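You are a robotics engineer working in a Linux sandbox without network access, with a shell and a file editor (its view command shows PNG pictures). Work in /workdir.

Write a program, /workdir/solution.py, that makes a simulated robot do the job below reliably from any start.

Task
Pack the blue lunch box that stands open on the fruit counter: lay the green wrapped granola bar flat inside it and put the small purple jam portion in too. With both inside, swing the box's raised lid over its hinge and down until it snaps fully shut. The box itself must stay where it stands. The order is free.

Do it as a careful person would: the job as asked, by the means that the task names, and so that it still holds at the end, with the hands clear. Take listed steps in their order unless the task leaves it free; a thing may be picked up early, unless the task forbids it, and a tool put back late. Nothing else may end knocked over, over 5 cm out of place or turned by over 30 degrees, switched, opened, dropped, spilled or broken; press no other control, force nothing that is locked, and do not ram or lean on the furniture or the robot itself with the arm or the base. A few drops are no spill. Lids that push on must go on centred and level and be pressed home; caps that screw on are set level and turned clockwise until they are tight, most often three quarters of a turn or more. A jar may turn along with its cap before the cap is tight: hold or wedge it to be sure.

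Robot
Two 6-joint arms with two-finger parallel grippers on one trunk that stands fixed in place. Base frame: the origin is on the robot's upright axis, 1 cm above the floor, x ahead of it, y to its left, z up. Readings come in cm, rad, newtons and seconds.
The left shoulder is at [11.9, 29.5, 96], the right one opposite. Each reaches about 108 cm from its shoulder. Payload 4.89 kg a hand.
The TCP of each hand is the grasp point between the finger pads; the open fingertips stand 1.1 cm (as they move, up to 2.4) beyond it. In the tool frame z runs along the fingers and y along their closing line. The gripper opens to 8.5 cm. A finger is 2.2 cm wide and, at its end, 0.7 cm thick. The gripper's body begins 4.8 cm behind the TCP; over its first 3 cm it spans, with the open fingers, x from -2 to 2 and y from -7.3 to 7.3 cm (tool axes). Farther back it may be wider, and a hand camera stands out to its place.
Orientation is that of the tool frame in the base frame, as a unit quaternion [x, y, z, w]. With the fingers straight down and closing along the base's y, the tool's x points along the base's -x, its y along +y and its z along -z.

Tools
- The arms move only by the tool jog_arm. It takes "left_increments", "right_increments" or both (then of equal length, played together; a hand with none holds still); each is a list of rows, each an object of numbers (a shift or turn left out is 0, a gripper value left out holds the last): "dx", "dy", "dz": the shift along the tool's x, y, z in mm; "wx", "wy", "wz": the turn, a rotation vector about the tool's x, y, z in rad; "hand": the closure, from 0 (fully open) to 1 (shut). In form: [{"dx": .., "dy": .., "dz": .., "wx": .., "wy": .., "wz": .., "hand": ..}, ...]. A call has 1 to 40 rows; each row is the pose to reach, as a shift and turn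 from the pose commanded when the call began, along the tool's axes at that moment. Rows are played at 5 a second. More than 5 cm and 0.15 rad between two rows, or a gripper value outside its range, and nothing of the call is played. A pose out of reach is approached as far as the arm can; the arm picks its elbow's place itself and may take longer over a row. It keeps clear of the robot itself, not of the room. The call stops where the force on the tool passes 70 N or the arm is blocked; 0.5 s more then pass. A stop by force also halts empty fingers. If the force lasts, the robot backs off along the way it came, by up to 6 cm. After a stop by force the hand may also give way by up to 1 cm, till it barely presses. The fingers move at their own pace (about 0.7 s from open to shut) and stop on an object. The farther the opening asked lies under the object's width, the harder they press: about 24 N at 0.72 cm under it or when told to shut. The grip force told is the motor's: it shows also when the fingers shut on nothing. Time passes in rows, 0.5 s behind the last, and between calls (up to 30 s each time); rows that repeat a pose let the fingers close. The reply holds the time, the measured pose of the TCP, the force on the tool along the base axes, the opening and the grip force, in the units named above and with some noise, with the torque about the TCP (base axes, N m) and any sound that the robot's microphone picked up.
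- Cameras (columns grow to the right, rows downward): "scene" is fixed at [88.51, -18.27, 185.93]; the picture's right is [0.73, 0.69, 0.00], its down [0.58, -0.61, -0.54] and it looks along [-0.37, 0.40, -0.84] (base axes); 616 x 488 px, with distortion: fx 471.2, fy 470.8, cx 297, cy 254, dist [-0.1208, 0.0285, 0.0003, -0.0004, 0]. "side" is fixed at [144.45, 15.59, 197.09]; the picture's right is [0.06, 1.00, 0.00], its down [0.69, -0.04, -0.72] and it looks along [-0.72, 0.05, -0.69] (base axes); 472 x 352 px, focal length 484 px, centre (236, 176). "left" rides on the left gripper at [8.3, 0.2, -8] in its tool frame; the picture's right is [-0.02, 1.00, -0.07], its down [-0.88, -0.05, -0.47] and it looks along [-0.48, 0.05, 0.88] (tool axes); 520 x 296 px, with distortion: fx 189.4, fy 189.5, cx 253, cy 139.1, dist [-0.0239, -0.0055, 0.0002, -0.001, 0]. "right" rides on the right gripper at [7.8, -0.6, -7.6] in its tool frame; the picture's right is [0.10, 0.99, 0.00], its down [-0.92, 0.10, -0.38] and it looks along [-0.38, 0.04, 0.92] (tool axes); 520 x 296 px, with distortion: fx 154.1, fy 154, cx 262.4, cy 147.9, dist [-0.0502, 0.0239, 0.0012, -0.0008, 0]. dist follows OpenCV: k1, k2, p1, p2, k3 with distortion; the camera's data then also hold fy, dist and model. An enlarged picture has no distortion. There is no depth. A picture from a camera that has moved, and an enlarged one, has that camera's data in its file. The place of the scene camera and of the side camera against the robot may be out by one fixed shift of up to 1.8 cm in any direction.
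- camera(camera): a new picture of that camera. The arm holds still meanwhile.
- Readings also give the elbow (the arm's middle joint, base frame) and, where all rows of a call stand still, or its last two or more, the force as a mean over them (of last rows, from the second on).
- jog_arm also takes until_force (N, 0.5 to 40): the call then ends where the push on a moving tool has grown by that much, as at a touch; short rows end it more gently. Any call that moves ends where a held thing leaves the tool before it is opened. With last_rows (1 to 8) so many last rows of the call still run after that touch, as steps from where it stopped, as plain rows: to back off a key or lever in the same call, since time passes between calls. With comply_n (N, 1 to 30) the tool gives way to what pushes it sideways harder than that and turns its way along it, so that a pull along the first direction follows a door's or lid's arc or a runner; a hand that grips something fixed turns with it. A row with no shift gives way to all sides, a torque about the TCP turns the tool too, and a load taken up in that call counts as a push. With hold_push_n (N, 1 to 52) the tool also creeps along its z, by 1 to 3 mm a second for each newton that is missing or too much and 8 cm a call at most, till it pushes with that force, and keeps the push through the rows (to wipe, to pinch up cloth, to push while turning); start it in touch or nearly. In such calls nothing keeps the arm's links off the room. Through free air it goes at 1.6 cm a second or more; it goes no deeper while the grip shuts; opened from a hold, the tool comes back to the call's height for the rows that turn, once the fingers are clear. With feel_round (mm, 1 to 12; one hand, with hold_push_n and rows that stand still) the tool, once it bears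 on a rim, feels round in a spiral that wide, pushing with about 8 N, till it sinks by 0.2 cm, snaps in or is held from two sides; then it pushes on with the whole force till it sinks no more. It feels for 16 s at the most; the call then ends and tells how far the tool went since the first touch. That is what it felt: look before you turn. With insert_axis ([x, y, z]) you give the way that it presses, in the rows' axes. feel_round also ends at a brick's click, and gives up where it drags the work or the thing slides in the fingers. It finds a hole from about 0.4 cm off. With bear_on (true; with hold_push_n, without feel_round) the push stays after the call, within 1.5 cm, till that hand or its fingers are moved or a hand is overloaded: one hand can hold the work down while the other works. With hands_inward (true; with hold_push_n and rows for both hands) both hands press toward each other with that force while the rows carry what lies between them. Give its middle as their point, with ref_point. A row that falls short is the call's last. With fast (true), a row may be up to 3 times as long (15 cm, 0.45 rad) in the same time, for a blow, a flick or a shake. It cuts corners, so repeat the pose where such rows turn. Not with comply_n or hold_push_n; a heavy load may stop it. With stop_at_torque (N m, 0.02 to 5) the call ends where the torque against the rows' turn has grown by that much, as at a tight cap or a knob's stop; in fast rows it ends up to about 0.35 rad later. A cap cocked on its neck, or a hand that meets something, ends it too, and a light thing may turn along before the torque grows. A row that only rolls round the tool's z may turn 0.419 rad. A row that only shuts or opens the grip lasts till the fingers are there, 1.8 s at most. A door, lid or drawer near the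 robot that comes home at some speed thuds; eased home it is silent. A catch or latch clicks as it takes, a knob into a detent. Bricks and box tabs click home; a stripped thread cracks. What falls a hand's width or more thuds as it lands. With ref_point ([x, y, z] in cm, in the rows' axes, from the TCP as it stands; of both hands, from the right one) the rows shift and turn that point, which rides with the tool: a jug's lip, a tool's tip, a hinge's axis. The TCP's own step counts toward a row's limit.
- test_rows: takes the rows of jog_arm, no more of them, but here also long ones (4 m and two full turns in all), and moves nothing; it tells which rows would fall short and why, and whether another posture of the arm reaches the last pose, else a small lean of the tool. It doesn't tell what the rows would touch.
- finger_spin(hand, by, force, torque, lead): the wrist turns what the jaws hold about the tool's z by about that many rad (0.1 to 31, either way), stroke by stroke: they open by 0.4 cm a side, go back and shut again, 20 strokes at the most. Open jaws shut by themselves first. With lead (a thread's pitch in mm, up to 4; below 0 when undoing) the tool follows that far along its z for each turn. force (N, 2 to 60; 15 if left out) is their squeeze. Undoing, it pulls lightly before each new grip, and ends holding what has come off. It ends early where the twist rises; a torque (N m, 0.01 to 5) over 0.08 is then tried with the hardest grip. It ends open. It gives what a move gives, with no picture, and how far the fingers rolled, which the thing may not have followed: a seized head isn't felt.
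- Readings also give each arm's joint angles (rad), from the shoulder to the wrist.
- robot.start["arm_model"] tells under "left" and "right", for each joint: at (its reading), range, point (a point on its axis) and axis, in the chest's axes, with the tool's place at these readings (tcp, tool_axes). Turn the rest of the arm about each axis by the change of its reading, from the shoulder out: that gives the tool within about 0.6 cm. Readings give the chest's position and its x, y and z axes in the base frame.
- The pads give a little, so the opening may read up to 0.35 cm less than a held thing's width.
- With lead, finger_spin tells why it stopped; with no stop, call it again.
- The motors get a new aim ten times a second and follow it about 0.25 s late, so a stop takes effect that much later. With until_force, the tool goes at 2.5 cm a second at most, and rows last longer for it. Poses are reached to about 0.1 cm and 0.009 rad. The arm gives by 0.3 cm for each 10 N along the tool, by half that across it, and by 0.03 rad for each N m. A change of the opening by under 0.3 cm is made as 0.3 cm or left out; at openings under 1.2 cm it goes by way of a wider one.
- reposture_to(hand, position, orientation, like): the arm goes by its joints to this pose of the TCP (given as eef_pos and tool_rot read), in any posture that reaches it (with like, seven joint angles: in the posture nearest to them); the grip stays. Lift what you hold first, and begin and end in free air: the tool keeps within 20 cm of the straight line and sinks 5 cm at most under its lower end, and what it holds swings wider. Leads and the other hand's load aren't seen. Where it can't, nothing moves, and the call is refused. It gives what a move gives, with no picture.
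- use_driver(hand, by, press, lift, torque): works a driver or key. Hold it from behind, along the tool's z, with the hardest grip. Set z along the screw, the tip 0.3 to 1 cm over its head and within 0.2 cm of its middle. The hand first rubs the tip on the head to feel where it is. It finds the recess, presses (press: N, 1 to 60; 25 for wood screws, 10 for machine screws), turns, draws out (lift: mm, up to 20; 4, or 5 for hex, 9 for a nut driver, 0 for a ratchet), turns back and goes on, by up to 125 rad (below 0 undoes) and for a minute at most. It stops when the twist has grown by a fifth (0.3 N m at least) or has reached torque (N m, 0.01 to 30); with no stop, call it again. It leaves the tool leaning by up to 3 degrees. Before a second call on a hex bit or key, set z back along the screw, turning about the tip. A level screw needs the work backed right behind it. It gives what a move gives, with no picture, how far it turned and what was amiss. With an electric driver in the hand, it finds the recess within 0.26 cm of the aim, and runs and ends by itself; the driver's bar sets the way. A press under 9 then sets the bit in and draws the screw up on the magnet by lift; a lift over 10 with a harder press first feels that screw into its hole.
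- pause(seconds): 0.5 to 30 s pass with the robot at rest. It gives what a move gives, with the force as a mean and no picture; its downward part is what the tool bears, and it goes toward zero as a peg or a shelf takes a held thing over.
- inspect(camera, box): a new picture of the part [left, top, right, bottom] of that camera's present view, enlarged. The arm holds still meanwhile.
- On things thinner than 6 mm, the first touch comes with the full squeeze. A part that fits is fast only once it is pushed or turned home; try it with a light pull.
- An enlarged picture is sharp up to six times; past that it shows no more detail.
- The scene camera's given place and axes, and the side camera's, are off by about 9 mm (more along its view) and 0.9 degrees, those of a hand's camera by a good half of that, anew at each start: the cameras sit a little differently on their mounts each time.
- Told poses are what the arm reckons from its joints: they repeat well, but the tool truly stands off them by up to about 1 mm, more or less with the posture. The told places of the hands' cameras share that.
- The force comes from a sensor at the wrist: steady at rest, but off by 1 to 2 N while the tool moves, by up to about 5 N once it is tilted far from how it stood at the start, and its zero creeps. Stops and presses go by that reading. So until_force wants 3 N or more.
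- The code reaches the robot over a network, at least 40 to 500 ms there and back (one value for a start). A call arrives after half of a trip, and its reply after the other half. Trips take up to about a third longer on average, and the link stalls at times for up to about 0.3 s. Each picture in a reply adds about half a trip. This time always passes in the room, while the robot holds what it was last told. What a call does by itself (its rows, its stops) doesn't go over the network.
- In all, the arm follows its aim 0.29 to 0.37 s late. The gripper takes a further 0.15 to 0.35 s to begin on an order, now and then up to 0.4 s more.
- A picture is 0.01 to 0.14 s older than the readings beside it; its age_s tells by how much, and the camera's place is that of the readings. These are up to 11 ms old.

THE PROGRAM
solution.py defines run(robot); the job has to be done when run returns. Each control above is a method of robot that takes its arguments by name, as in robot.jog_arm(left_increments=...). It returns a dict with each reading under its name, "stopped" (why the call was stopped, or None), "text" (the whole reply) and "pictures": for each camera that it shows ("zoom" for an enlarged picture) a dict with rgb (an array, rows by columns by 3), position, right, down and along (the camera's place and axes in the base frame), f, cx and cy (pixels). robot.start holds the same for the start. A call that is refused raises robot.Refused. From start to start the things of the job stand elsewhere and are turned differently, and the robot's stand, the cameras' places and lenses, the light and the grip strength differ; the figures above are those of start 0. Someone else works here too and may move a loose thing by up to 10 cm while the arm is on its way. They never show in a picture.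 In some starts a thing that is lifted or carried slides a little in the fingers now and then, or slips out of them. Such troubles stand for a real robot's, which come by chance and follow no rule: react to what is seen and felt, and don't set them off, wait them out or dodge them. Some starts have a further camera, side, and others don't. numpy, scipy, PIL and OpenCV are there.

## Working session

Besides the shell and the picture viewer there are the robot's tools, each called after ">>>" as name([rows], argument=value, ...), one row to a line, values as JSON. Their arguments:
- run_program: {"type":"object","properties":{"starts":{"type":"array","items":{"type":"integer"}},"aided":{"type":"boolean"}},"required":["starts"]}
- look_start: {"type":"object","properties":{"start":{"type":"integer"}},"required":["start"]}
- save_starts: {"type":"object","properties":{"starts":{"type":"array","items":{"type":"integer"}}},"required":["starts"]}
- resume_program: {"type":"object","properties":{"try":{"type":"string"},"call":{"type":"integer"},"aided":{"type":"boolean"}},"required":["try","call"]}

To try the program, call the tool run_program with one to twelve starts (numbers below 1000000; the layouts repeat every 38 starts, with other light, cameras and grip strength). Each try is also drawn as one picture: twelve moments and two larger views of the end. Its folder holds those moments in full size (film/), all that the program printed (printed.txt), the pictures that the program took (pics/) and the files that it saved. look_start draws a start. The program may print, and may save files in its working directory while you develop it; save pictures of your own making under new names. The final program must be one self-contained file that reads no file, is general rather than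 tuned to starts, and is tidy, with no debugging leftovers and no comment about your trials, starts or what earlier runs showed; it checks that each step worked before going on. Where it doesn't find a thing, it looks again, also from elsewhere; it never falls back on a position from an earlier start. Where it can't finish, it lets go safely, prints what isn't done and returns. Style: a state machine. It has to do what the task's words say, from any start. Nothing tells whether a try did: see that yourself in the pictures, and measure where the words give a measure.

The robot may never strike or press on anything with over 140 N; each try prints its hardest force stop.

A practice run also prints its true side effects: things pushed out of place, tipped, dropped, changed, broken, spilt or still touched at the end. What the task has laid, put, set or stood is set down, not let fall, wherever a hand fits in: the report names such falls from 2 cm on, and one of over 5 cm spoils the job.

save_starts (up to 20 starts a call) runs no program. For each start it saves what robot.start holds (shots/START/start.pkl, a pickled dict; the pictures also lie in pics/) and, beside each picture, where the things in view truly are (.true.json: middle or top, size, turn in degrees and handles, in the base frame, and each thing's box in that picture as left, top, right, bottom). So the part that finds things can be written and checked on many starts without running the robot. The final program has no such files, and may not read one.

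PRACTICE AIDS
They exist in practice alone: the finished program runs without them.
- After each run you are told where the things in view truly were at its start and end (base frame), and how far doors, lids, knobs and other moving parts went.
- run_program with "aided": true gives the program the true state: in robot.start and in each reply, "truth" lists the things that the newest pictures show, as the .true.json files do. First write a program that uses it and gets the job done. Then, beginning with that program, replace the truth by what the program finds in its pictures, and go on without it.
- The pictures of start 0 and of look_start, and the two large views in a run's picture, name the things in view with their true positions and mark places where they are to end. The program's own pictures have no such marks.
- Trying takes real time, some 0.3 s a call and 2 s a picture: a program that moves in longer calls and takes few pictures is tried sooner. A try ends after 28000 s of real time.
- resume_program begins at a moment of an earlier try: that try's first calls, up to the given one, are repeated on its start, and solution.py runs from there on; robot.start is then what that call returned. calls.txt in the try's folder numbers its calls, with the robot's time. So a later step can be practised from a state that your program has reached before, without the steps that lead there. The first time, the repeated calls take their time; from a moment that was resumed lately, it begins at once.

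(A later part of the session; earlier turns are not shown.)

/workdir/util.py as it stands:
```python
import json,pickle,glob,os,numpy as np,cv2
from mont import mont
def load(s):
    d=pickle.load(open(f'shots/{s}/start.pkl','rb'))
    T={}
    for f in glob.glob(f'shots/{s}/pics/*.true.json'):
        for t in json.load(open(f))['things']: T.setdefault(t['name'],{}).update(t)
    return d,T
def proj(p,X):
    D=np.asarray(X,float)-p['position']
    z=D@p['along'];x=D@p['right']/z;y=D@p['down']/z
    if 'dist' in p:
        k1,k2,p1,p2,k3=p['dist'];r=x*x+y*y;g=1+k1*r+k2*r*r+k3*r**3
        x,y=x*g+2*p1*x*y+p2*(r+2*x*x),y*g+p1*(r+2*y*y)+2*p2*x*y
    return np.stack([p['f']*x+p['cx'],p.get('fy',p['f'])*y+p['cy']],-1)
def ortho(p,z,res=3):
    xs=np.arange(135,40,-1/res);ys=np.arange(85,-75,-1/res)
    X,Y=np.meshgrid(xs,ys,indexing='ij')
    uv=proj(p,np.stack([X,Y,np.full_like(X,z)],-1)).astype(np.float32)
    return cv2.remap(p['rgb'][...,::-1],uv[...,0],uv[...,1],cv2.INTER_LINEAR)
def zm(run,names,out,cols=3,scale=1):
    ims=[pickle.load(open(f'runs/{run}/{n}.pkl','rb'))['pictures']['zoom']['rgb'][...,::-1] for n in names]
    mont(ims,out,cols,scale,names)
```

View /workdir/v/a.png

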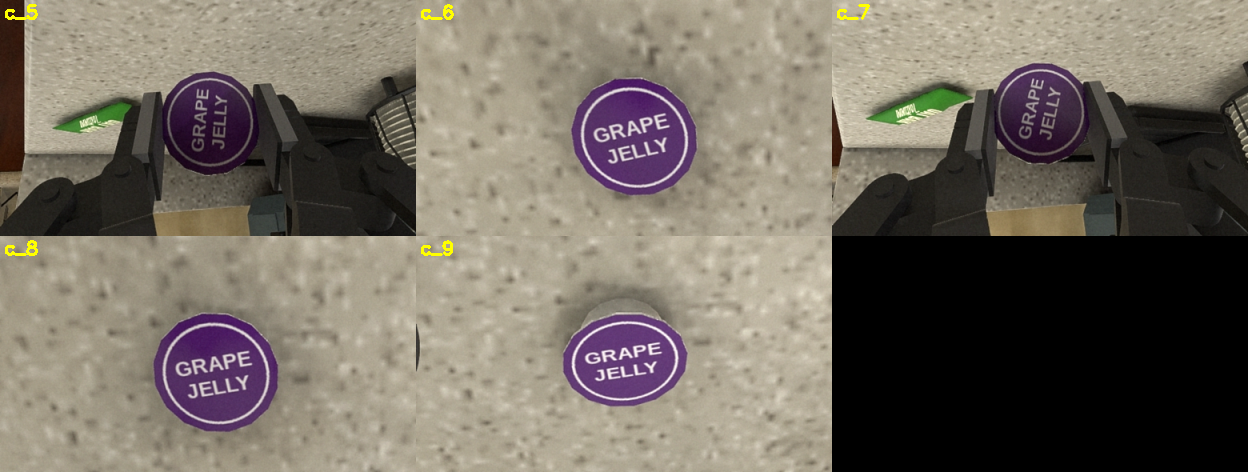

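```bash
cd /workdir && ls && cat build.sh && cat src/1_geometry.py && cat src/2_vision.py
```

```text
base0.py
build.sh
cal.pkl
cal2.py
cal_test.py
col.py
core.py
devhook.py
mont.py
off.py
pics
runs
shape.py
shots
solution.py
src
start0
summ.py
util.py
v
#!/bin/sh
cd /workdir; cat src/[1-5]_*.py > core.py
if [ "$1" = final ]; then cp core.py solution.py; else cat core.py devhook.py $1 > solution.py; fi
"""Pack the granola bar and the jam portion into the lunch box and snap its lid shut.

Both hands first survey the counter. Its speckle, seen from many sides, calibrates the hand
cameras and gives the counter's height and a map of the free space. Shape models are fitted to
the outlines of the coloured things. Grips, places and routes are chosen against these models,
and a state machine (Packer, at the end) carries them out and checks every step.

Lengths are in cm, angles in rad, forces in N. A pose is a 4 x 4 matrix in the base frame.
"""
import itertools
from dataclasses import dataclass, replace
from enum import Enum, auto

import cv2
import numpy as np
from scipy import ndimage, stats
from scipy.optimize import least_squares
from scipy.spatial.transform import Rotation

X, Y, Z = np.eye(3)

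OPEN = 8.5           # the gripper's full opening
FINGER_HALF = 1.1    # half the width of a finger
HOVER = 5.6          # height over a grip or a place from which the hand goes straight down
GRIP_PLAY = 1.5      # how much wider than a thing the fingers come down around it
RELEASE_PLAY = 0.8   # the same where there is little room, as in the box
TOUCH = 3.5          # the force that counts as a touch
IMPOSSIBLE = 1e3     # the cost of a pose that the arm can't take


class Setback(Exception):
    """A step went wrong in a way that is worth another try."""


class Failure(Exception):
    """The job can't be finished."""


# ---------------------------------------------------------------------------------- geometry

def norm(vectors):
    return np.linalg.norm(vectors, axis=-1)


def unit(vectors):
    return vectors / (norm(vectors)[..., None] + 1e-9)


def grid(*values):
    """All combinations of the given values, as one flat array for each."""
    return [column.ravel() for column in np.meshgrid(*values, indexing="ij")]


def shift(offset):
    offset = np.asarray(offset, float)
    pose = np.tile(np.eye(4), offset.shape[:-1] + (1, 1))
    pose[..., :3, 3] = offset
    return pose


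def turn(axis, angle=1.0):
    vector = np.multiply.outer(angle, axis)
    pose = shift(np.zeros_like(vector))
    pose[..., :3, :3] = Rotation.from_rotvec(vector).as_matrix()
    return pose


def pose_from(position, *axes):
    pose = shift(position)
    pose[..., :3, :3] = np.stack(axes, -1)
    return pose


def origin(pose):
    return pose[..., :3, 3]


def heading(pose):
    return np.arctan2(pose[..., 1, 0], pose[..., 0, 0])


def angle_between(first, second):
    trace = (first[..., :3, :3] * second[..., :3, :3]).sum((-1, -2))
    return np.arccos(np.clip((trace - 1) / 2, -1, 1))


def to_world(pose, points):
    return points @ np.swapaxes(pose[..., :3, :3], -1, -2) + pose[..., None, :3, 3]


def to_local(pose, points):
    return (points - pose[:3, 3]) @ pose[:3, :3]


def pointing_down(yaw, lean=0.0):
    """The tool's axes with the camera behind and the fingertips leaning ahead, facing yaw."""
    return turn(Z, yaw) @ turn(Y, np.pi - lean)


def rounded_ring(half_x, half_y, radius, height):
    """Points around a level rounded rectangle."""
    arc = np.linspace(0, np.pi / 2, 6)
    corner = np.c_[half_x + radius * (np.cos(arc) - 1), half_y + radius * (np.sin(arc) - 1),
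                   np.full(len(arc), height)]
    return np.concatenate([corner * [i, j, 1] for i in (1, -1) for j in (1, -1)])


def corner_distance(first, second):
    """Signed distance from the overlap of two regions whose borders meet at right angles."""
    outside = np.hypot(np.maximum(first, 0), np.maximum(second, 0))
    return outside + np.minimum(np.maximum(first, second), 0)


def ring_distance(points, half_x, half_y, radius):
    """Signed distance from a rounded rectangle, seen from above."""
    return corner_distance(np.abs(points[..., 0]) - half_x + radius,
                           np.abs(points[..., 1]) - half_y + radius) - radius


def crowding(gap, margin):
    """The cost of a gap: none from the margin on, 1 at a touch, steep beyond."""
    return np.clip(1 - gap / margin, 0, 1) ** 3 + 4 * np.maximum(-gap, 0) / margin


# ------------------------------------------------------------------------------------ things

@dataclass(eq=False)
class Box:
    """The lunch box. Its x runs along the hinge and its y toward it; sizes are at scale 1."""
    pose: np.ndarray
    scale: float
    lid: float

    colour = "blue"
    HINGE = np.array([0.0, 7.05, 4.5])
    RIM = (10.35, 6.85, 2.6)
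    FLOOR_HALF = np.array([9.1, 5.5])
    FLOOR_Z, RIM_Z, TOP_Z = 0.4, 4.3, 7.4
    PUSH_POINT = np.array([0.0, -4.0, TOP_Z])
    TRAY_HULL = np.r_[rounded_ring(9.3, 5.8, 2.0, 0.0), rounded_ring(9.7, 6.2, 2.0, 1.1),
                      rounded_ring(*RIM, 4.1)]
    LID_HULL = np.r_[rounded_ring(10.3, 6.8, 2.2, 4.65), rounded_ring(9.9, 6.4, 2.0, 6.85),
                     rounded_ring(8.45, 4.95, 1.1, TOP_Z)]

    @property
    def frame(self):
        return self.pose @ np.diag([self.scale] * 3 + [1.0])

    @property
    def swing(self):
        return shift(self.HINGE) @ turn(X, -self.lid) @ shift(-self.HINGE)

    @property
    def floor(self):
        return self.pose[2, 3] + self.FLOOR_Z

    @property
    def push_point(self):
        return to_world(self.frame @ self.swing, self.PUSH_POINT[None])[0]

    def hulls(self):
        return [to_world(self.frame, self.TRAY_HULL),
                to_world(self.frame @ self.swing, self.LID_HULL)]

    def rim_distance(self, points):
        return ring_distance(to_local(self.pose, points) / self.scale, *self.RIM) * self.scale

    def distance(self, points):
        """Distance from the walls and the lid; the floor doesn't count."""
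        tray = to_local(self.pose, points) / self.scale
        ring = ring_distance(tray, *self.RIM)
        thickness = 0.35 + 0.9 * np.clip(1 - tray[..., 2] / self.RIM_Z, 0, 1)
        walls = corner_distance(np.maximum(ring, -ring - thickness), tray[..., 2] - self.RIM_Z)
        lid = to_local(self.swing, tray) + 0.35 * Y
        ring = ring_distance(lid, 10.35, 7.25, 2.4)
        shell = corner_distance(ring, np.abs(lid[..., 2] - 5.85) - 1.55)
        hollow = corner_distance(ring + 1.2, lid[..., 2] - 6.3)
        return np.minimum(walls, np.maximum(shell, -hollow)) * self.scale

    def varied(self, change):
        """The box after a change of x, y, yaw, scale and the lid's angle."""
        pose = self.pose @ shift([change[0], change[1], 0]) @ turn(Z, change[2])
        return Box(pose, self.scale + change[3], self.lid + change[4])


@dataclass(eq=False)
class Item:
    """A thing to pack. The pose is that of its middle, or None while it isn't found."""
    name: str
    colour: str
    is_round: bool
    size: np.ndarray
    pose: np.ndarray = None

    @property
    def tilt(self):
        return np.arccos(min(abs(self.pose[2, 2]), 1.0))

    @property
    def foot(self):
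        return self.pose[2, 3] - self.size[2] / 2

    def hulls(self):
        """What shows in colour: the foil on the cup, the whole of the pillow pack."""
        x, y, z = self.size / 2
        if self.is_round:
            points = rounded_ring(y, y, 0.99 * y, z)
        else:
            points = np.r_[np.stack(grid([-x, x], [-y, y], [0.0]), -1),
                           np.stack(grid([-x, x], [-y, y], [-z, z]), -1) * [0.6, 0.45, 1]]
        return [to_world(self.pose, points)]

    def balls(self):
        """Balls (x, y, z, radius) along its border, in its own frame."""
        x, y, radius = self.size / 2
        if self.is_round:
            centres = turn(Z, np.arange(8) * np.pi / 4)[:, :3, 0] * (y - radius)
        else:
            centres = np.stack(grid(np.linspace(radius - x, x - radius, 5),
                                    [radius - y, y - radius], [0.0]), -1)
        return np.c_[centres, np.full(len(centres), radius)]

    def distance(self, points):
        x, y, z = self.size / 2
        points = to_local(self.pose, points)
        return corner_distance(ring_distance(points, x, y, y if self.is_round else 0.0),
                               np.abs(points[..., 2]) - z)

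    def varied(self, change):
        """The thing after a shift and a turn in its own frame and a relative change of size."""
        return replace(self, pose=self.pose @ shift(change[:3]) @ turn(change[3:6]),
                       size=self.size * [1 + change[6], 1 + change[6], 1])

    def resting(self, height):
        """The thing lying level on a surface of this height."""
        middle = [*origin(self.pose)[:2], height + self.size[2] / 2]
        return replace(self, pose=shift(middle) @ turn(Z, heading(self.pose)))


BAR = Item("granola bar", "green", False, np.array([12.5, 4.0, 1.6]))
JAM = Item("jam portion", "purple", True, np.array([4.4, 4.4, 1.7]))


# ------------------------------------------------------------------------------------ vision

# Lowest hue, highest hue (degrees) and lowest saturation, after white balance.
COLOURS = {"blue": (195, 243, 0.33), "green": (85, 170, 0.28), "purple": (248, 305, 0.16)}
CELL = 0.25
MAP_X, MAP_Y = np.meshgrid(np.arange(42, 116, CELL), np.arange(-80, 92, CELL), indexing="ij")


def blur(image, sigma):
    return cv2.GaussianBlur(image, (0, 0), sigma)


def square(size):
    return np.ones((size, size), np.uint8)


class View:
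    """An undistorted picture with its camera, and the balls of the hand that hides parts of it."""

    def __init__(self, picture, arm=None, hand=np.zeros((0, 4))):
        self.rgb = picture["rgb"].astype(np.float32)
        self.extent = np.array(self.rgb.shape[1::-1])
        self.focal, self.centre = picture["f"], np.array([picture["cx"], picture["cy"]])
        self.told = pose_from(*(picture[key] for key in ("position", "right", "down", "along")))
        self.arm, self.hand = arm, hand
        self.masks = self._colour_masks()

    def _colour_masks(self):
        image = blur(self.rgb, 0.7)
        high, low = image.max(-1), image.min(-1)
        grey = (low > 0.6 * high) & (high > np.median(high)) & (high < 250)
        white = np.median(image[grey], 0) if grey.any() else np.float32(200)
        hue, saturation, value = cv2.split(cv2.cvtColor(image / white, cv2.COLOR_RGB2HSV))
        masks = {}
        for colour, (first, last, palest) in COLOURS.items():
            chroma = saturation * value * ((hue > first) & (hue < last) & (saturation > palest))
            mask = chroma > np.maximum(0.07, 0.45 * cv2.dilate(chroma, square(5)))
            masks[colour] = mask.astype(np.uint8)
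        return masks

    @property
    def pose(self):
        return self.told @ self.arm.mount_error if self.arm else self.told

    def project(self, points):
        local = to_local(self.pose, points)
        return local[..., :2] / np.maximum(local[..., 2:], 0.5) * self.focal + self.centre

    def rays(self, pixels):
        local = np.c_[(pixels - self.centre) / self.focal, np.ones(len(pixels))]
        return unit(local @ self.pose[:3, :3].T)

    def onto_plane(self, pixels, height):
        eye, rays = origin(self.pose), self.rays(pixels)
        return eye + rays * (height - eye[2]) / np.minimum(rays[:, 2:], -1e-3)

    def shows(self, pixels):
        return ((pixels > 2) & (pixels < self.extent - 3)).all(-1)

    def blobs(self, colour):
        """The borders of the patches of a colour, as pixels."""
        mask = cv2.morphologyEx(self.masks[colour], cv2.MORPH_CLOSE, square(3))
        borders, _ = cv2.findContours(mask, cv2.RETR_EXTERNAL, cv2.CHAIN_APPROX_NONE)
        return [border[:, 0] for border in borders
                if cv2.contourArea(border) > max(12, 0.7 * len(border))]

    def outline(self, thing):
        """Pixels on the thing's own outline, not where the hand or the picture cuts it off."""
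        model = self.project(np.concatenate(thing.hulls()))
        reach = 2.0 * self.focal / norm(origin(self.pose) - origin(thing.pose))
        blobs = [blob for blob in self.blobs(thing.colour)
                 if hull_distance(model, blob).min() < reach]
        if not blobs:
            return np.zeros((0, 2))
        pixels = np.concatenate(blobs).astype(float)
        if isinstance(thing, Item):
            pixels = pixels[hull_distance(pixels, pixels) > -1.5]
        balls = self.hand[:, :3] - origin(self.pose)
        aside = norm(np.cross(self.rays(pixels)[:, None], balls))
        pixels = pixels[self.shows(pixels) & (aside > self.hand[:, 3] + 0.45).all(1)]
        return pixels[::len(pixels) // 100 + 1]

    def from_above(self, height):
        """The picture laid on the map at this height: log colours, speckle, and where it holds."""
        points = np.stack([MAP_X, MAP_Y, np.full_like(MAP_X, height)], -1)
        pixels = self.project(points).astype(np.float32)
        seen = self.shows(pixels) & (unit(origin(self.pose) - points)[..., 2] > 0.42)
        image = cv2.remap(np.log(self.rgb + 10), pixels, None, cv2.INTER_LINEAR,
                          borderMode=cv2.BORDER_REPLICATE)
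        grey = image.mean(-1)
        speckle = blur(grey, 0.9) - blur(grey, 2.5)
        return image, speckle / (np.sqrt(blur(speckle ** 2, 3)) + 0.002) * seen, seen


def hull_distance(corners, pixels):
    """How far the pixels lie outside the convex hull of the corners; negative inside."""
    hull = corners[cv2.convexHull(corners.astype(np.float32), returnPoints=False).ravel()]
    normals = unit(np.roll(hull, -1, 0) - hull)[:, ::-1] * [1, -1]
    return (pixels @ normals.T - (hull * normals).sum(1)).max(1)


def fit(thing, views, freedom):
    """Fit a thing to its outlines; freedom tells how far each number of varied() may go.

    Returns the fitted thing and the share of the outline that it explains.
    """
    outlines = [(view, view.outline(thing)) for view in views]
    outlines = [(view, pixels) for view, pixels in outlines if len(pixels) >= 12]
    if not outlines:
        return thing, 0.0

    def misses(steps):
        hulls = thing.varied(steps * freedom).hulls()
        return np.concatenate([
            (np.min([hull_distance(view.project(hull), pixels) for hull in hulls], 0) + 0.4)
            * to_local(view.pose, origin(thing.pose))[2].clip(8) / view.focal
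            for view, pixels in outlines])

    def residuals(steps, tolerance):
        miss = misses(steps) / tolerance
        return np.r_[0.3 * np.sign(miss) * np.sqrt(np.log1p(miss ** 2)), steps]

    steps = np.zeros(len(freedom))
    for tolerance in (0.6, 0.12):
        steps = least_squares(residuals, steps, args=(tolerance,), max_nfev=25, ftol=1e-4).x
    return thing.varied(steps * freedom), np.mean(np.abs(misses(steps)) < 0.35)


def spot_box(views, level):
    """A first guess at the open box: the one that best covers what is blue in the pictures."""
    views = [view for view in views if view.masks["blue"].mean() > 0.003]
    if not views:
        return None
    points = np.stack(grid(MAP_X[::6, 0], MAP_Y[0, ::6], [level + 2.0]), -1)
    votes = np.zeros(len(points))
    for view in views:
        pixels = view.project(points)
        blue = ndimage.map_coordinates(view.masks["blue"], pixels.T[::-1], order=0)
        votes += view.shows(pixels) * (blue - 0.4)
    middle = np.median(points[votes >= votes.max() - 0.3 * abs(votes.max())], 0) - 2.0 * Z

    def mismatch(box):
        total, hulls = 0.0, box.hulls()
        for view in views:
            blue = view.masks["blue"][::4, ::4]
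            drawn = np.zeros(blue.shape, np.uint8)
            for hull in hulls:
                corners = np.round(view.project(hull) / 4).astype(np.int32)
                cv2.fillConvexPoly(drawn, cv2.convexHull(corners), 1)
            total += (drawn ^ blue).sum() / ((drawn | blue).sum() + 1)
        return total

    return min((Box(shift(middle) @ turn(Z, yaw) @ shift([x, y, 0]), 1.0, lid)
                for yaw, x, y, lid in zip(*grid(np.arange(24) * np.pi / 12, [-2, 0, 2],
                                                [-3, -1, 1], [1.55, 1.85]))), key=mismatch)


def spot_item(item, views, room):
    """A first guess at an item: where patches of its colour and size agree on the counter."""
    poses, weights = [], []
    for view in views:
        for blob in view.blobs(item.colour):
            border = view.onto_plane(blob, room.level + item.size[2] * 0.8)
            middle, sides, degrees = cv2.minAreaRect(border[:, :2].astype(np.float32))
            middle = np.array([*middle, room.level + item.size[2] / 2])
            ratios = np.sort(sides)[::-1] / item.size[:2]
            if room.on_counter(middle) and 0.3 < ratios[0] < 1.5 and 0.35 < ratios[1] < 1.9:
                yaw = np.radians(degrees + 90 * (sides[1] > sides[0]))
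                poses.append(shift(middle) @ turn(Z, yaw))
                weights.append(np.minimum(ratios, 1 / ratios).prod() ** 2)
    if not poses:
        return None
    middles, weights = origin(np.array(poses)), np.array(weights)
    support = (norm(middles[:, None] - middles) < 3) @ weights
    return replace(item, pose=poses[np.argmax(support * weights)])


def peak_offset(before, at, after):
    return (after - before) / (2 * (2 * at - before - after) + 1e-9)


def match_speckle(views, height, search):
    """Patches of counter found in two views: (view, pixels, other view, pixels) for each pair."""
    half, matches = 14, []
    rim = half + search
    flat = [(view, *view.from_above(height)[1:]) for view in views]
    cells = list(itertools.product(*(range(rim, size - rim, 20) for size in MAP_X.shape)))
    for (one, speckle, seen), (other, rival, also_seen) in itertools.combinations(flat, 2):
        both, pairs = cv2.erode((seen & also_seen).astype(np.uint8), square(2 * half + 1)), []
        for row, col in (cell for cell in cells if both[cell]):
            patch = speckle[row - half:row + half + 1, col - half:col + half + 1]
            field = rival[row - rim:row + rim + 1, col - rim:col + rim + 1]
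            score = cv2.matchTemplate(field, patch, cv2.TM_CCOEFF_NORMED)
            i, j = np.unravel_index(score.argmax(), score.shape)
            rest = score.copy()
            rest[max(i - 2, 0):i + 3, max(j - 2, 0):j + 3] = 0
            inner = min(i, j) > 0 and max(i, j) < 2 * search
            if inner and score[i, j] > max(0.4, rest.max() / 0.7):
                here = np.array([MAP_X[row, col], MAP_Y[row, col], height])
                step = np.array([i - search + peak_offset(*score[i - 1:i + 2, j]),
                                 j - search + peak_offset(*score[i, j - 1:j + 2]), 0])
                pairs.append((one.project(here), other.project(here + step * CELL)))
        if pairs:
            first, second = np.swapaxes(pairs, 0, 1)
            matches.append((one, first, other, second))
    return matches


def count_matches(matches):
    return sum(len(match[1]) for match in matches)


def calibrate(views, arms, heights):
    """Set the arms' mount errors so that the views agree on the counter; return its height."""
    spread = np.array([0.5, 0.5, 0.8, 0.01, 0.01, 0.01])

    def residuals(values, matches):
        for arm, error in zip(arms, values[1:].reshape(-1, 6) * spread):
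            arm.mount_error = shift(error[:3]) @ turn(error[3:])
        misses = [one.onto_plane(first, values[0]) - other.onto_plane(second, values[0])
                  for one, first, other, second in matches]
        return np.r_[np.concatenate(misses)[:, :2].ravel() / 0.1, values[1:]]

    height = max(heights, key=lambda height: count_matches(match_speckle(views[::2], height, 8)))
    values = np.r_[height, np.zeros(6 * len(arms))]
    for search in (16, 4):
        matches = match_speckle(views, values[0], search)
        if count_matches(matches) < 40:
            raise Setback("the counter's surface doesn't show in the pictures")
        values = least_squares(residuals, values, args=(matches,), loss="cauchy").x
        misfit = np.median(np.abs(residuals(values, matches)))
    if misfit > 2:
        raise Setback("the pictures don't agree on the counter's surface")
    return values[0]


def bare_counter(views, level):
    """For each view, the map cells where it shows the counter's colour and another's speckle."""
    images, speckles, seen = zip(*(view.from_above(level) for view in views))
    means = [blur(speckle, 4) for speckle in speckles]
    powers = [blur(speckle ** 2, 4) - mean ** 2 for speckle, mean in zip(speckles, means)]
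    bare = np.zeros((len(views),) + MAP_X.shape, bool)
    for i, j in itertools.combinations(range(len(views)), 2):
        if norm(origin(views[i].pose) - origin(views[j].pose)) > 6:
            shared = blur(speckles[i] * speckles[j], 4) - means[i] * means[j]
            alike = shared > 0.6 * np.sqrt(np.abs(powers[i] * powers[j]) + 0.01)
            bare[[i, j]] |= alike & seen[i] & seen[j]
    for cells, image in zip(bare, images):
        if cells.any():
            tint = blur(image, 1.5) - np.median(image[cells], 0)
            cells &= (np.ptp(tint, axis=-1) < 0.22) & (np.abs(tint.mean(-1)) < 0.6)
    return bare


def large_patches(mask, cells):
    labels, _ = ndimage.label(mask)
    return mask & (np.bincount(labels.ravel()) >= cells)[labels]


class Room:
    """The counter, and how high things may stand on it; what wasn't seen free counts as taken."""

    TALL = 48
    STEP = round(1 / CELL)

    def __init__(self, views, level):
        self.level = level
        self.cells = np.stack([MAP_X, MAP_Y, np.full_like(MAP_X, level + 1)],
                              -1)[::self.STEP, ::self.STEP]
        bare = bare_counter(views, level)
        surface = large_patches(ndimage.binary_opening(bare.sum(0) >= 2, square(5)), 1200)
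        if surface.sum() * CELL ** 2 < 800:
            raise Setback("too little of the counter was seen")
        self._find_borders(surface)
        self.heights = np.full(self.cells.shape[:2], self.TALL)
        for height in range(20, -1, -2):
            for view, cells in zip(views, bare & surface):
                eye = origin(view.pose)
                if eye[2] > level + height + 4:
                    behind = eye + (self.cells - eye) / (1 - height / (eye[2] - level))
                    index = np.moveaxis((behind - self.cells[0, 0])[..., :2] / CELL, -1, 0)
                    self.heights[ndimage.map_coordinates(cells, index, order=0)] = height
        depth = self.depth(self.cells)
        self.heights[(depth < -5) | ((depth < 5) & (self.beyond_ends(self.cells) < 0))] = 0
        self.heights[~large_patches(self.heights > 0, 10)] = 0
        self.field = None

    def _find_borders(self, surface):
        columns = np.flatnonzero(surface.any(0))[::4]
        front = MAP_X[surface[:, columns].argmax(0), 0]
        slope, offset = stats.siegelslopes(front, MAP_Y[0, columns])
        self.edge = shift([offset, 0, self.level]) @ turn(Z, -np.arctan(slope))
        along = to_local(self.edge, self.cells[surface[::self.STEP, ::self.STEP]])[:, 1]
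        self.ends = np.percentile(along, [0.5, 99.5])

    def depth(self, points):
        """How far behind the counter's front edge the points lie."""
        return to_local(self.edge, points)[..., 0]

    def beyond_ends(self, points):
        along = to_local(self.edge, points)[..., 1]
        return np.maximum(self.ends[0] - along, along - self.ends[1])

    def on_counter(self, point):
        return -2 < self.depth(point) < 50 and self.beyond_ends(point) < 6

    def spots(self, depths, spacing):
        """Points spread over the counter."""
        along = np.arange(self.ends[0] + 15, self.ends[1] - 10, spacing)
        return to_world(self.edge, np.stack(grid(along, depths, [0.0]), -1)[:, [1, 0, 2]])

    def clear(self, cells):
        """Take cells off the map, because a thing with a model of its own stands there."""
        if self.heights[cells].any():
            self.heights[cells] = 0
            self.heights[~large_patches(self.heights > 0, 10)] = 0
            self.field = None

    def distance(self, points):
        if self.field is None:
            solid = np.arange(self.TALL) < self.heights[..., None]
            self.field = np.where(solid, 0.5 - ndimage.distance_transform_edt(solid),
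                                  ndimage.distance_transform_edt(~solid) - 0.5)
        index = np.moveaxis(points - self.cells[0, 0], -1, 0)
        return ndimage.map_coordinates(self.field, index, order=1, mode="nearest")
```

```bash
cd /workdir && cat src/3_arm.py && cat devhook.py && cat off.py
```

```text
# -------------------------------------------------------------------------------------- arms

def tip_length(opening):
    """How far the fingertips stand beyond the TCP; their linkage swings on an arc."""
    return np.sqrt(5.75 ** 2 - (opening / 2 - 0.57) ** 2) - 3.33


def finger_balls(opening):
    """Balls (x, y, z, radius) that fill the fingers, in the tool's frame."""
    y, z = opening / 2, tip_length(opening)
    quarter = np.array([[0.7, y + 0.4, z - 0.4, 0.42], [0.7, y + 0.45, z - 1.3, 0.47],
                        [0.4, y + 0.75, z - 2.2, 0.75], [0.4, y + 0.75, z - 3.3, 0.75],
                        [0.7, y + 1.7, z - 5.2, 1.4], [0.6, y / 2 + 4.0, z / 2 - 6.4, 1.3],
                        [0.3, 5.6, -6.4 - 0.28 * opening, 1.5]])
    return np.concatenate([quarter * [i, j, 1, 1] for i in (1, -1) for j in (1, -1)])


class Arm:
    """One arm: its readings, kinematics, camera and moves.

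    Routes are laid out in six coordinates: the TCP, the level part of the tool's z, and the
    wrist's roll. Straight lines in these never cross the stop of the last joint.
    """

    def __init__(self, link, name):
        self.link, self.name = link, name
        start = link.reply
        model = start["arm_model"][name]
        joints = np.array(model["point"]) + start["chest position"]
        across = np.array(model["axis"][1])
        self.base = joints[0]
        self.wrist_aside, self.forearm_aside = (joints[[6, 4]] - self.base) @ across
        self.upper_arm = norm(np.cross(joints[3] - joints[1], across))
        self.forearm = norm(np.cross(joints[4] - joints[3], across))
        self.wrist_length = norm(joints[6] - joints[5])
        self.hand_length = norm(np.subtract(model["tcp"], model["point"][6]))
        self.roll_limit = np.abs(model["range"][6]).min() - 0.12
        self.lens = start["pictures"][name]
        self.mount = np.linalg.inv(self.tool) @ View(self.lens).told
        self.mount_error = np.eye(4)
        self.rest = shift([36, np.clip(self.base[1], -30, 40), self.base[2] + 28])
        self.rest = self.rest @ pointing_down(0.0)
        self.load = None  # the held item, with its pose in the tool's frame

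    @property
    def tool(self):
        axes = Rotation.from_quat(self.link.reply[f"{self.name}_tool_rot"]).as_matrix()
        return pose_from(self.link.reply[f"{self.name}_eef_pos"], *axes.T)

    @property
    def opening(self):
        return self.link.reply[f"{self.name}_grip_width"]

    @property
    def squeeze(self):
        return self.link.reply[f"{self.name}_grasp_force"]

    def _wrist(self, position, along):
        """The wrist's point, the normal of the arm's plane and the wrist's middle axis."""
        wrist = position - along * self.hand_length
        x, y, _ = np.moveaxis(wrist - self.base, -1, 0)
        pan = np.arctan2(y, x) - np.arcsin(np.clip(self.wrist_aside / np.hypot(x, y), -1, 1))
        across = np.stack([-np.sin(pan), np.cos(pan), np.zeros_like(pan)], -1)
        return wrist, across, unit(np.cross(along, across))

    def to_coords(self, tools):
        facing, along = -tools[..., :3, 0], tools[..., :3, 2]
        _, _, ahead = self._wrist(origin(tools), along)
        roll = np.arctan2((facing * np.cross(along, ahead)).sum(-1), (facing * ahead).sum(-1))
        return np.concatenate([origin(tools), along[..., :2], roll[..., None]], -1)

    def to_tools(self, coords):
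        position, lean, roll = coords[..., :3], coords[..., 3:5], coords[..., 5:]
        drop = np.sqrt(np.maximum(1 - norm(lean) ** 2, 0.05))
        along = unit(np.concatenate([lean, -drop[..., None]], -1))
        _, _, ahead = self._wrist(position, along)
        facing = ahead * np.cos(roll) + np.cross(along, ahead) * np.sin(roll)
        return pose_from(position, -facing, np.cross(facing, along), along)

    def posture(self, tools):
        """For poses of the tool: the cost of reaching them, and points along wrist and forearm."""
        wrist, across, ahead = self._wrist(origin(tools), tools[..., :3, 2])
        knuckle = wrist - ahead * self.wrist_length
        end = knuckle + across * (self.forearm_aside - self.wrist_aside)
        span = end - self.base - across * self.forearm_aside
        length = norm(span)
        back = (self.forearm ** 2 - self.upper_arm ** 2 + length ** 2) / (2 * length)
        rise = np.sqrt(np.maximum(self.forearm ** 2 - back ** 2, 0))
        forearm = np.cross(unit(span), across) * rise[..., None] - unit(span) * back[..., None]
        points = [wrist, (wrist + knuckle) / 2, knuckle - ahead, (knuckle + end) / 2,
                  end + 0.15 * (end - knuckle), end + 0.2 * forearm, end + 0.45 * forearm]
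        spare = self.upper_arm + self.forearm - length
        roll = np.abs(self.to_coords(tools)[..., 5])
        excess = np.maximum(0.8 - spare, roll - self.roll_limit)
        cost = 0.5 * np.clip(1 - spare / 4, 0, 1) ** 2 + IMPOSSIBLE * (excess > 0) * (1 + excess)
        return cost, np.stack(points, -2)

    def hand_balls(self, opening, load=None):
        """Balls that fill the hand, its camera and its load, in the tool's frame."""
        camera = origin(self.mount @ self.mount_error @ shift(-1.2 * Z))
        body = [[0, 0, -9, 3.6], [0, 0, -12.5, 4.1], [0, 0, -16.5, 4.2], [0, 0, -20.5, 4.2],
                [-4.3, 0, -12.3, 2.1], [5.4, 0, -11.2, 1.3], [*camera, 2.2]]
        balls = np.r_[finger_balls(opening), body]
        if load:
            held = load.balls()
            balls = np.r_[balls, np.c_[to_world(load.pose, held[:, :3]), held[:, 3]]]
        return balls

    def look(self):
        """A picture by the hand's camera, with about the same field whatever its lens."""
        extent = np.array(self.lens["rgb"].shape[1::-1])
        centre = np.array([self.lens["cx"], self.lens["cy"]])
        half = extent / 2 * self.lens["f"] / 200
        window = np.r_[np.maximum(centre - half, 0), np.minimum(centre + half, extent)]
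        picture = self.link.picture(self.name, window)
        balls = self.hand_balls(self.opening)
        return View(picture, self, np.c_[to_world(self.tool, balls[:, :3]), balls[:, 3]])

    def follow(self, tools, step, opening=None, until_force=None):
        """Move through the poses, by step cm a row. Returns why it stopped early, or None."""
        corners = self.to_coords(np.array([self.tool, *tools]))
        path = self.to_tools(resample(corners[None], 400)[0])
        effort = np.maximum(norm(np.diff(origin(path), axis=0)) / step,
                            angle_between(path[1:], path[:-1]) / min(0.13, 0.06 * step + 0.02))
        effort = np.r_[0, np.cumsum(effort)]
        rows = np.arange(int(effort[-1]) + 3)
        pace = np.minimum(np.minimum(rows + 1, len(rows) - rows) / 3, 1)
        index = np.searchsorted(effort, effort[-1] * np.cumsum(pace) / pace.sum())
        path = path[np.r_[index[:-1], -1, -1]]
        for first in range(0, len(path), 40):
            moves = np.linalg.inv(self.tool) @ path[first:first + 40]
            stopped = self._jog(moves, opening, until_force)
            if stopped:
                return stopped
        return None

    def rise(self, height, step=1.2, until_force=None):
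        return self.follow([shift(height * Z) @ self.tool], step, until_force=until_force)

    def set_opening(self, opening):
        self._jog(np.tile(np.eye(4), (4, 1, 1)), opening)

    def _jog(self, moves, opening=None, until_force=None):
        numbers = np.c_[10 * origin(moves), Rotation.from_matrix(moves[:, :3, :3]).as_rotvec()]
        rows = [dict(zip(("dx", "dy", "dz", "wx", "wy", "wz"), row)) for row in numbers.tolist()]
        if opening is not None:
            rows[0]["hand"] = float(np.clip(1 - opening / OPEN, 0, 1))
        options = {"until_force": until_force} if until_force else {}
        return self.link.call("jog_arm", **{f"{self.name}_increments": rows}, **options)["stopped"]


class Link:
    """The line to the robot; it keeps the newest reply and counts the clicks heard."""

    def __init__(self, robot):
        self.robot, self.reply, self.clicks = robot, robot.start, 0

    def call(self, control, **arguments):
        try:
            self.reply = getattr(self.robot, control)(**arguments)
        except self.robot.Refused as refusal:
            raise Setback(f"{control} was refused: {refusal}") from refusal
        self.clicks += any(line.startswith("heard") and "click" in line
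                           for line in self.reply["text"].splitlines())
        return self.reply

    def picture(self, camera, window):
        reply = self.call("inspect", camera=camera, box=[int(side) for side in window])
        return reply["pictures"]["zoom"]

    def fixed_views(self):
        pictures = self.robot.start["pictures"]
        return [View(self.picture(camera, [0, 0, *pictures[camera]["rgb"].shape[1::-1]]))
                for camera in ("scene", "side") if camera in pictures]


def leg_lengths(corners):
    """The lengths of the legs of routes, with turns counted as the way that the hand sweeps."""
    return norm(np.diff(corners, axis=-2) * [1, 1, 1, 20, 20, 8]) + 1e-6


def resample(routes, count):
    """Evenly spaced points along each of the routes, which are given by their corners."""
    lengths = leg_lengths(routes)
    marks = np.linspace(0, 1, count) * lengths.sum(1, keepdims=True)
    starts = np.cumsum(lengths, 1) - lengths
    shares = np.clip((marks[:, :, None] - starts[:, None]) / lengths[:, None], 0, 1)
    return routes[:, :1] + shares @ np.diff(routes, axis=1)




# ---- development hook ----
import pickle as _pk, time as _time, traceback as _tb
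class _Spy:
    def __init__(s, r):
        s.r=r; s.start=r.start; s.Refused=r.Refused; s.log=[('start',{},r.start)]; s.T={}; s._t(r.start); s.last=r.start
    def _t(s,rep):
        for t in rep.get('truth') or []:
            s.T.setdefault(t['name'],{}).update({k:v for k,v in t.items() if not (k=='size' and t['name']=='lunch box' and 'top' not in t)})
    def __getattr__(s,n):
        def f(**kw):
            rep=getattr(s.r,n)(**kw); s.log.append((n,kw,rep)); s._t(rep); s.last=rep
            ex=[l for l in rep['text'].split('\n') if n=='jog_arm' and not l.startswith(('left','right','chest','clock','truth')) and 'changed by as much' not in l]
            if ex: _P('   call',len(s.log)-1,[e[:200] for e in ex])
            return rep
        return f
_LOG=[]
def _P(*a): _LOG.append(' '.join(str(x) for x in a))
def _d(t):
    if t.pose is None: return 'None'
    if isinstance(t,Box): return 'box %s yaw %.1f k %.3f lid %.1f'%(origin(t.pose).round(2),np.degrees(heading(t.pose)),t.scale,np.degrees(t.lid))
    return '%s %s yaw %.1f tilt %.1f size %s'%(t.name[:3],origin(t.pose).round(2),np.degrees(heading(t.pose)),np.degrees(t.tilt),t.size[:2].round(2))
def _tool(a,T): return '%s %s lean %.0f roll %.0f'%(a.name,origin(T).round(1),np.degrees(np.arccos(min(1,-T[2,2]))),np.degrees(a.to_coords(T)[5]))
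def run(robot):
    global fit
    spy=_Spy(robot); fit0=fit
    def fit(thing,views,fr):
        r=fit0(thing,views,fr); t=spy.T.get('lunch box' if isinstance(thing,Box) else thing.name)
        _P('   fit',len(views),_d(r[0]),'share %.2f'%r[1],*(['| true',t.get('top',t.get('centre')),t['yaw'],t['size'][:2],t.get('tilt')] if t else [])); return r
    def wrap(cls,n,post):
        f=getattr(cls,n)
        def g(*a,**k):
            r=f(*a,**k); post(r,*a,**k); return r
        setattr(cls,n,g)
    for st in State:
        if st is State.DONE: continue
        def mk(n):
            f=getattr(Packer,n)
            def g(self):
                _P('%s t=%.0f call %d cpu %.0f'%(n.upper(),spy.last['clock'],len(spy.log)-1,_time.process_time()))
                try: return f(self)
                except (Setback,Failure) as e: _P('   !!',repr(e)); raise
            setattr(Packer,n,g)
        mk(st.name.lower())
    wrap(World,'route',lambda r,w,a,g,o:_P('   route',_tool(a,g),'via',origin(r[0][0]).round(),origin(r[0][1]).round(),'risk %.2f'%r[1]))
    wrap(Packer,'lower',lambda r,p,a,g,beyond:_P('   lower',None if r is None else round(r,2),'w',a.opening,'sq',a.squeeze))
    wrap(Arm,'set_opening',lambda r,a,o:_P('   open %.2f ->'%o,a.opening,a.squeeze))
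    p=Packer(spy)
    if '_tamper' in globals(): _tamper(p,spy)
    try: p.run()
    except Exception: _P(_tb.format_exc()); print(_tb.format_exc()[-600:])
    print(' '.join(l.split()[0][:3] for l in _LOG if l[:1].isupper()))
    if not hasattr(robot,'replay'):
        open('log.txt','w').write('\n'.join(_LOG)+'\n'); _pk.dump(spy.log,open('log.pkl','wb'))
    return p
import sys,time,pickle
from core import *
from util import load,mont
class R: pass
def world(s):
    D=pickle.load(open(f'runs/005_start{s}/survey.pkl','rb'));r=R();r.start=D['start'];link=Link(r);arms={n:Arm(link,n) for n in SURVEY};views=[]
    for rep in D['views']:
        a=arms[rep['arm']];link.reply=rep;b=a.hand_balls(a.opening)
        views.append(View(rep['pictures']['zoom'],a,np.c_[to_world(a.tool,b[:,:3]),b[:,3]]))
    arms=list(arms.values());t=time.time()
    level=calibrate(views,arms,96+np.arange(-9,4,1.5));t1=time.time();room=Room(views,level);t2=time.time()
    box,sh=fit(spot_box(views,level),views,BOX_FREE);T=load(s)[1];w=World(arms,room,box)
    print(s,'box',(origin(box.pose)-T['lunch box']['top']+.4*Z).round(2),round((np.degrees(heading(box.pose))-T['lunch box']['yaw']+180)%360-180,1),round(np.degrees(box.lid),1),round(sh,2),end=' | ')
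    for it in (BAR,JAM):
        g,sh=fit(spot_item(it,views,room),views,ITEM_LYING);w.note(g)
        print((origin(g.pose)-T[it.name]['centre']).round(2),round(g.size[0]-T[it.name]['size'][0],2),round(sh,2),end=' | ')
    print(np.round([t1-t,t2-t1,time.time()-t2],1))
    link.reply=D['start']
    return w,views
if __name__=='__main__':
    ims=[];W={}
    for s in [0,2,3,4,8,11,18,19,25,28,30,36]:
        w,v=world(s);W[s]=w
        ims.append(cv2.resize(cv2.applyColorMap(np.clip(w.room.heights*10,0,255).astype(np.uint8),cv2.COLORMAP_JET)[::-1,::-1],None,fx=3,fy=3,interpolation=0))
    mont(ims,'v/a.png',3,1,list(W));pickle.dump(W,open('worlds.pkl','wb'))
```

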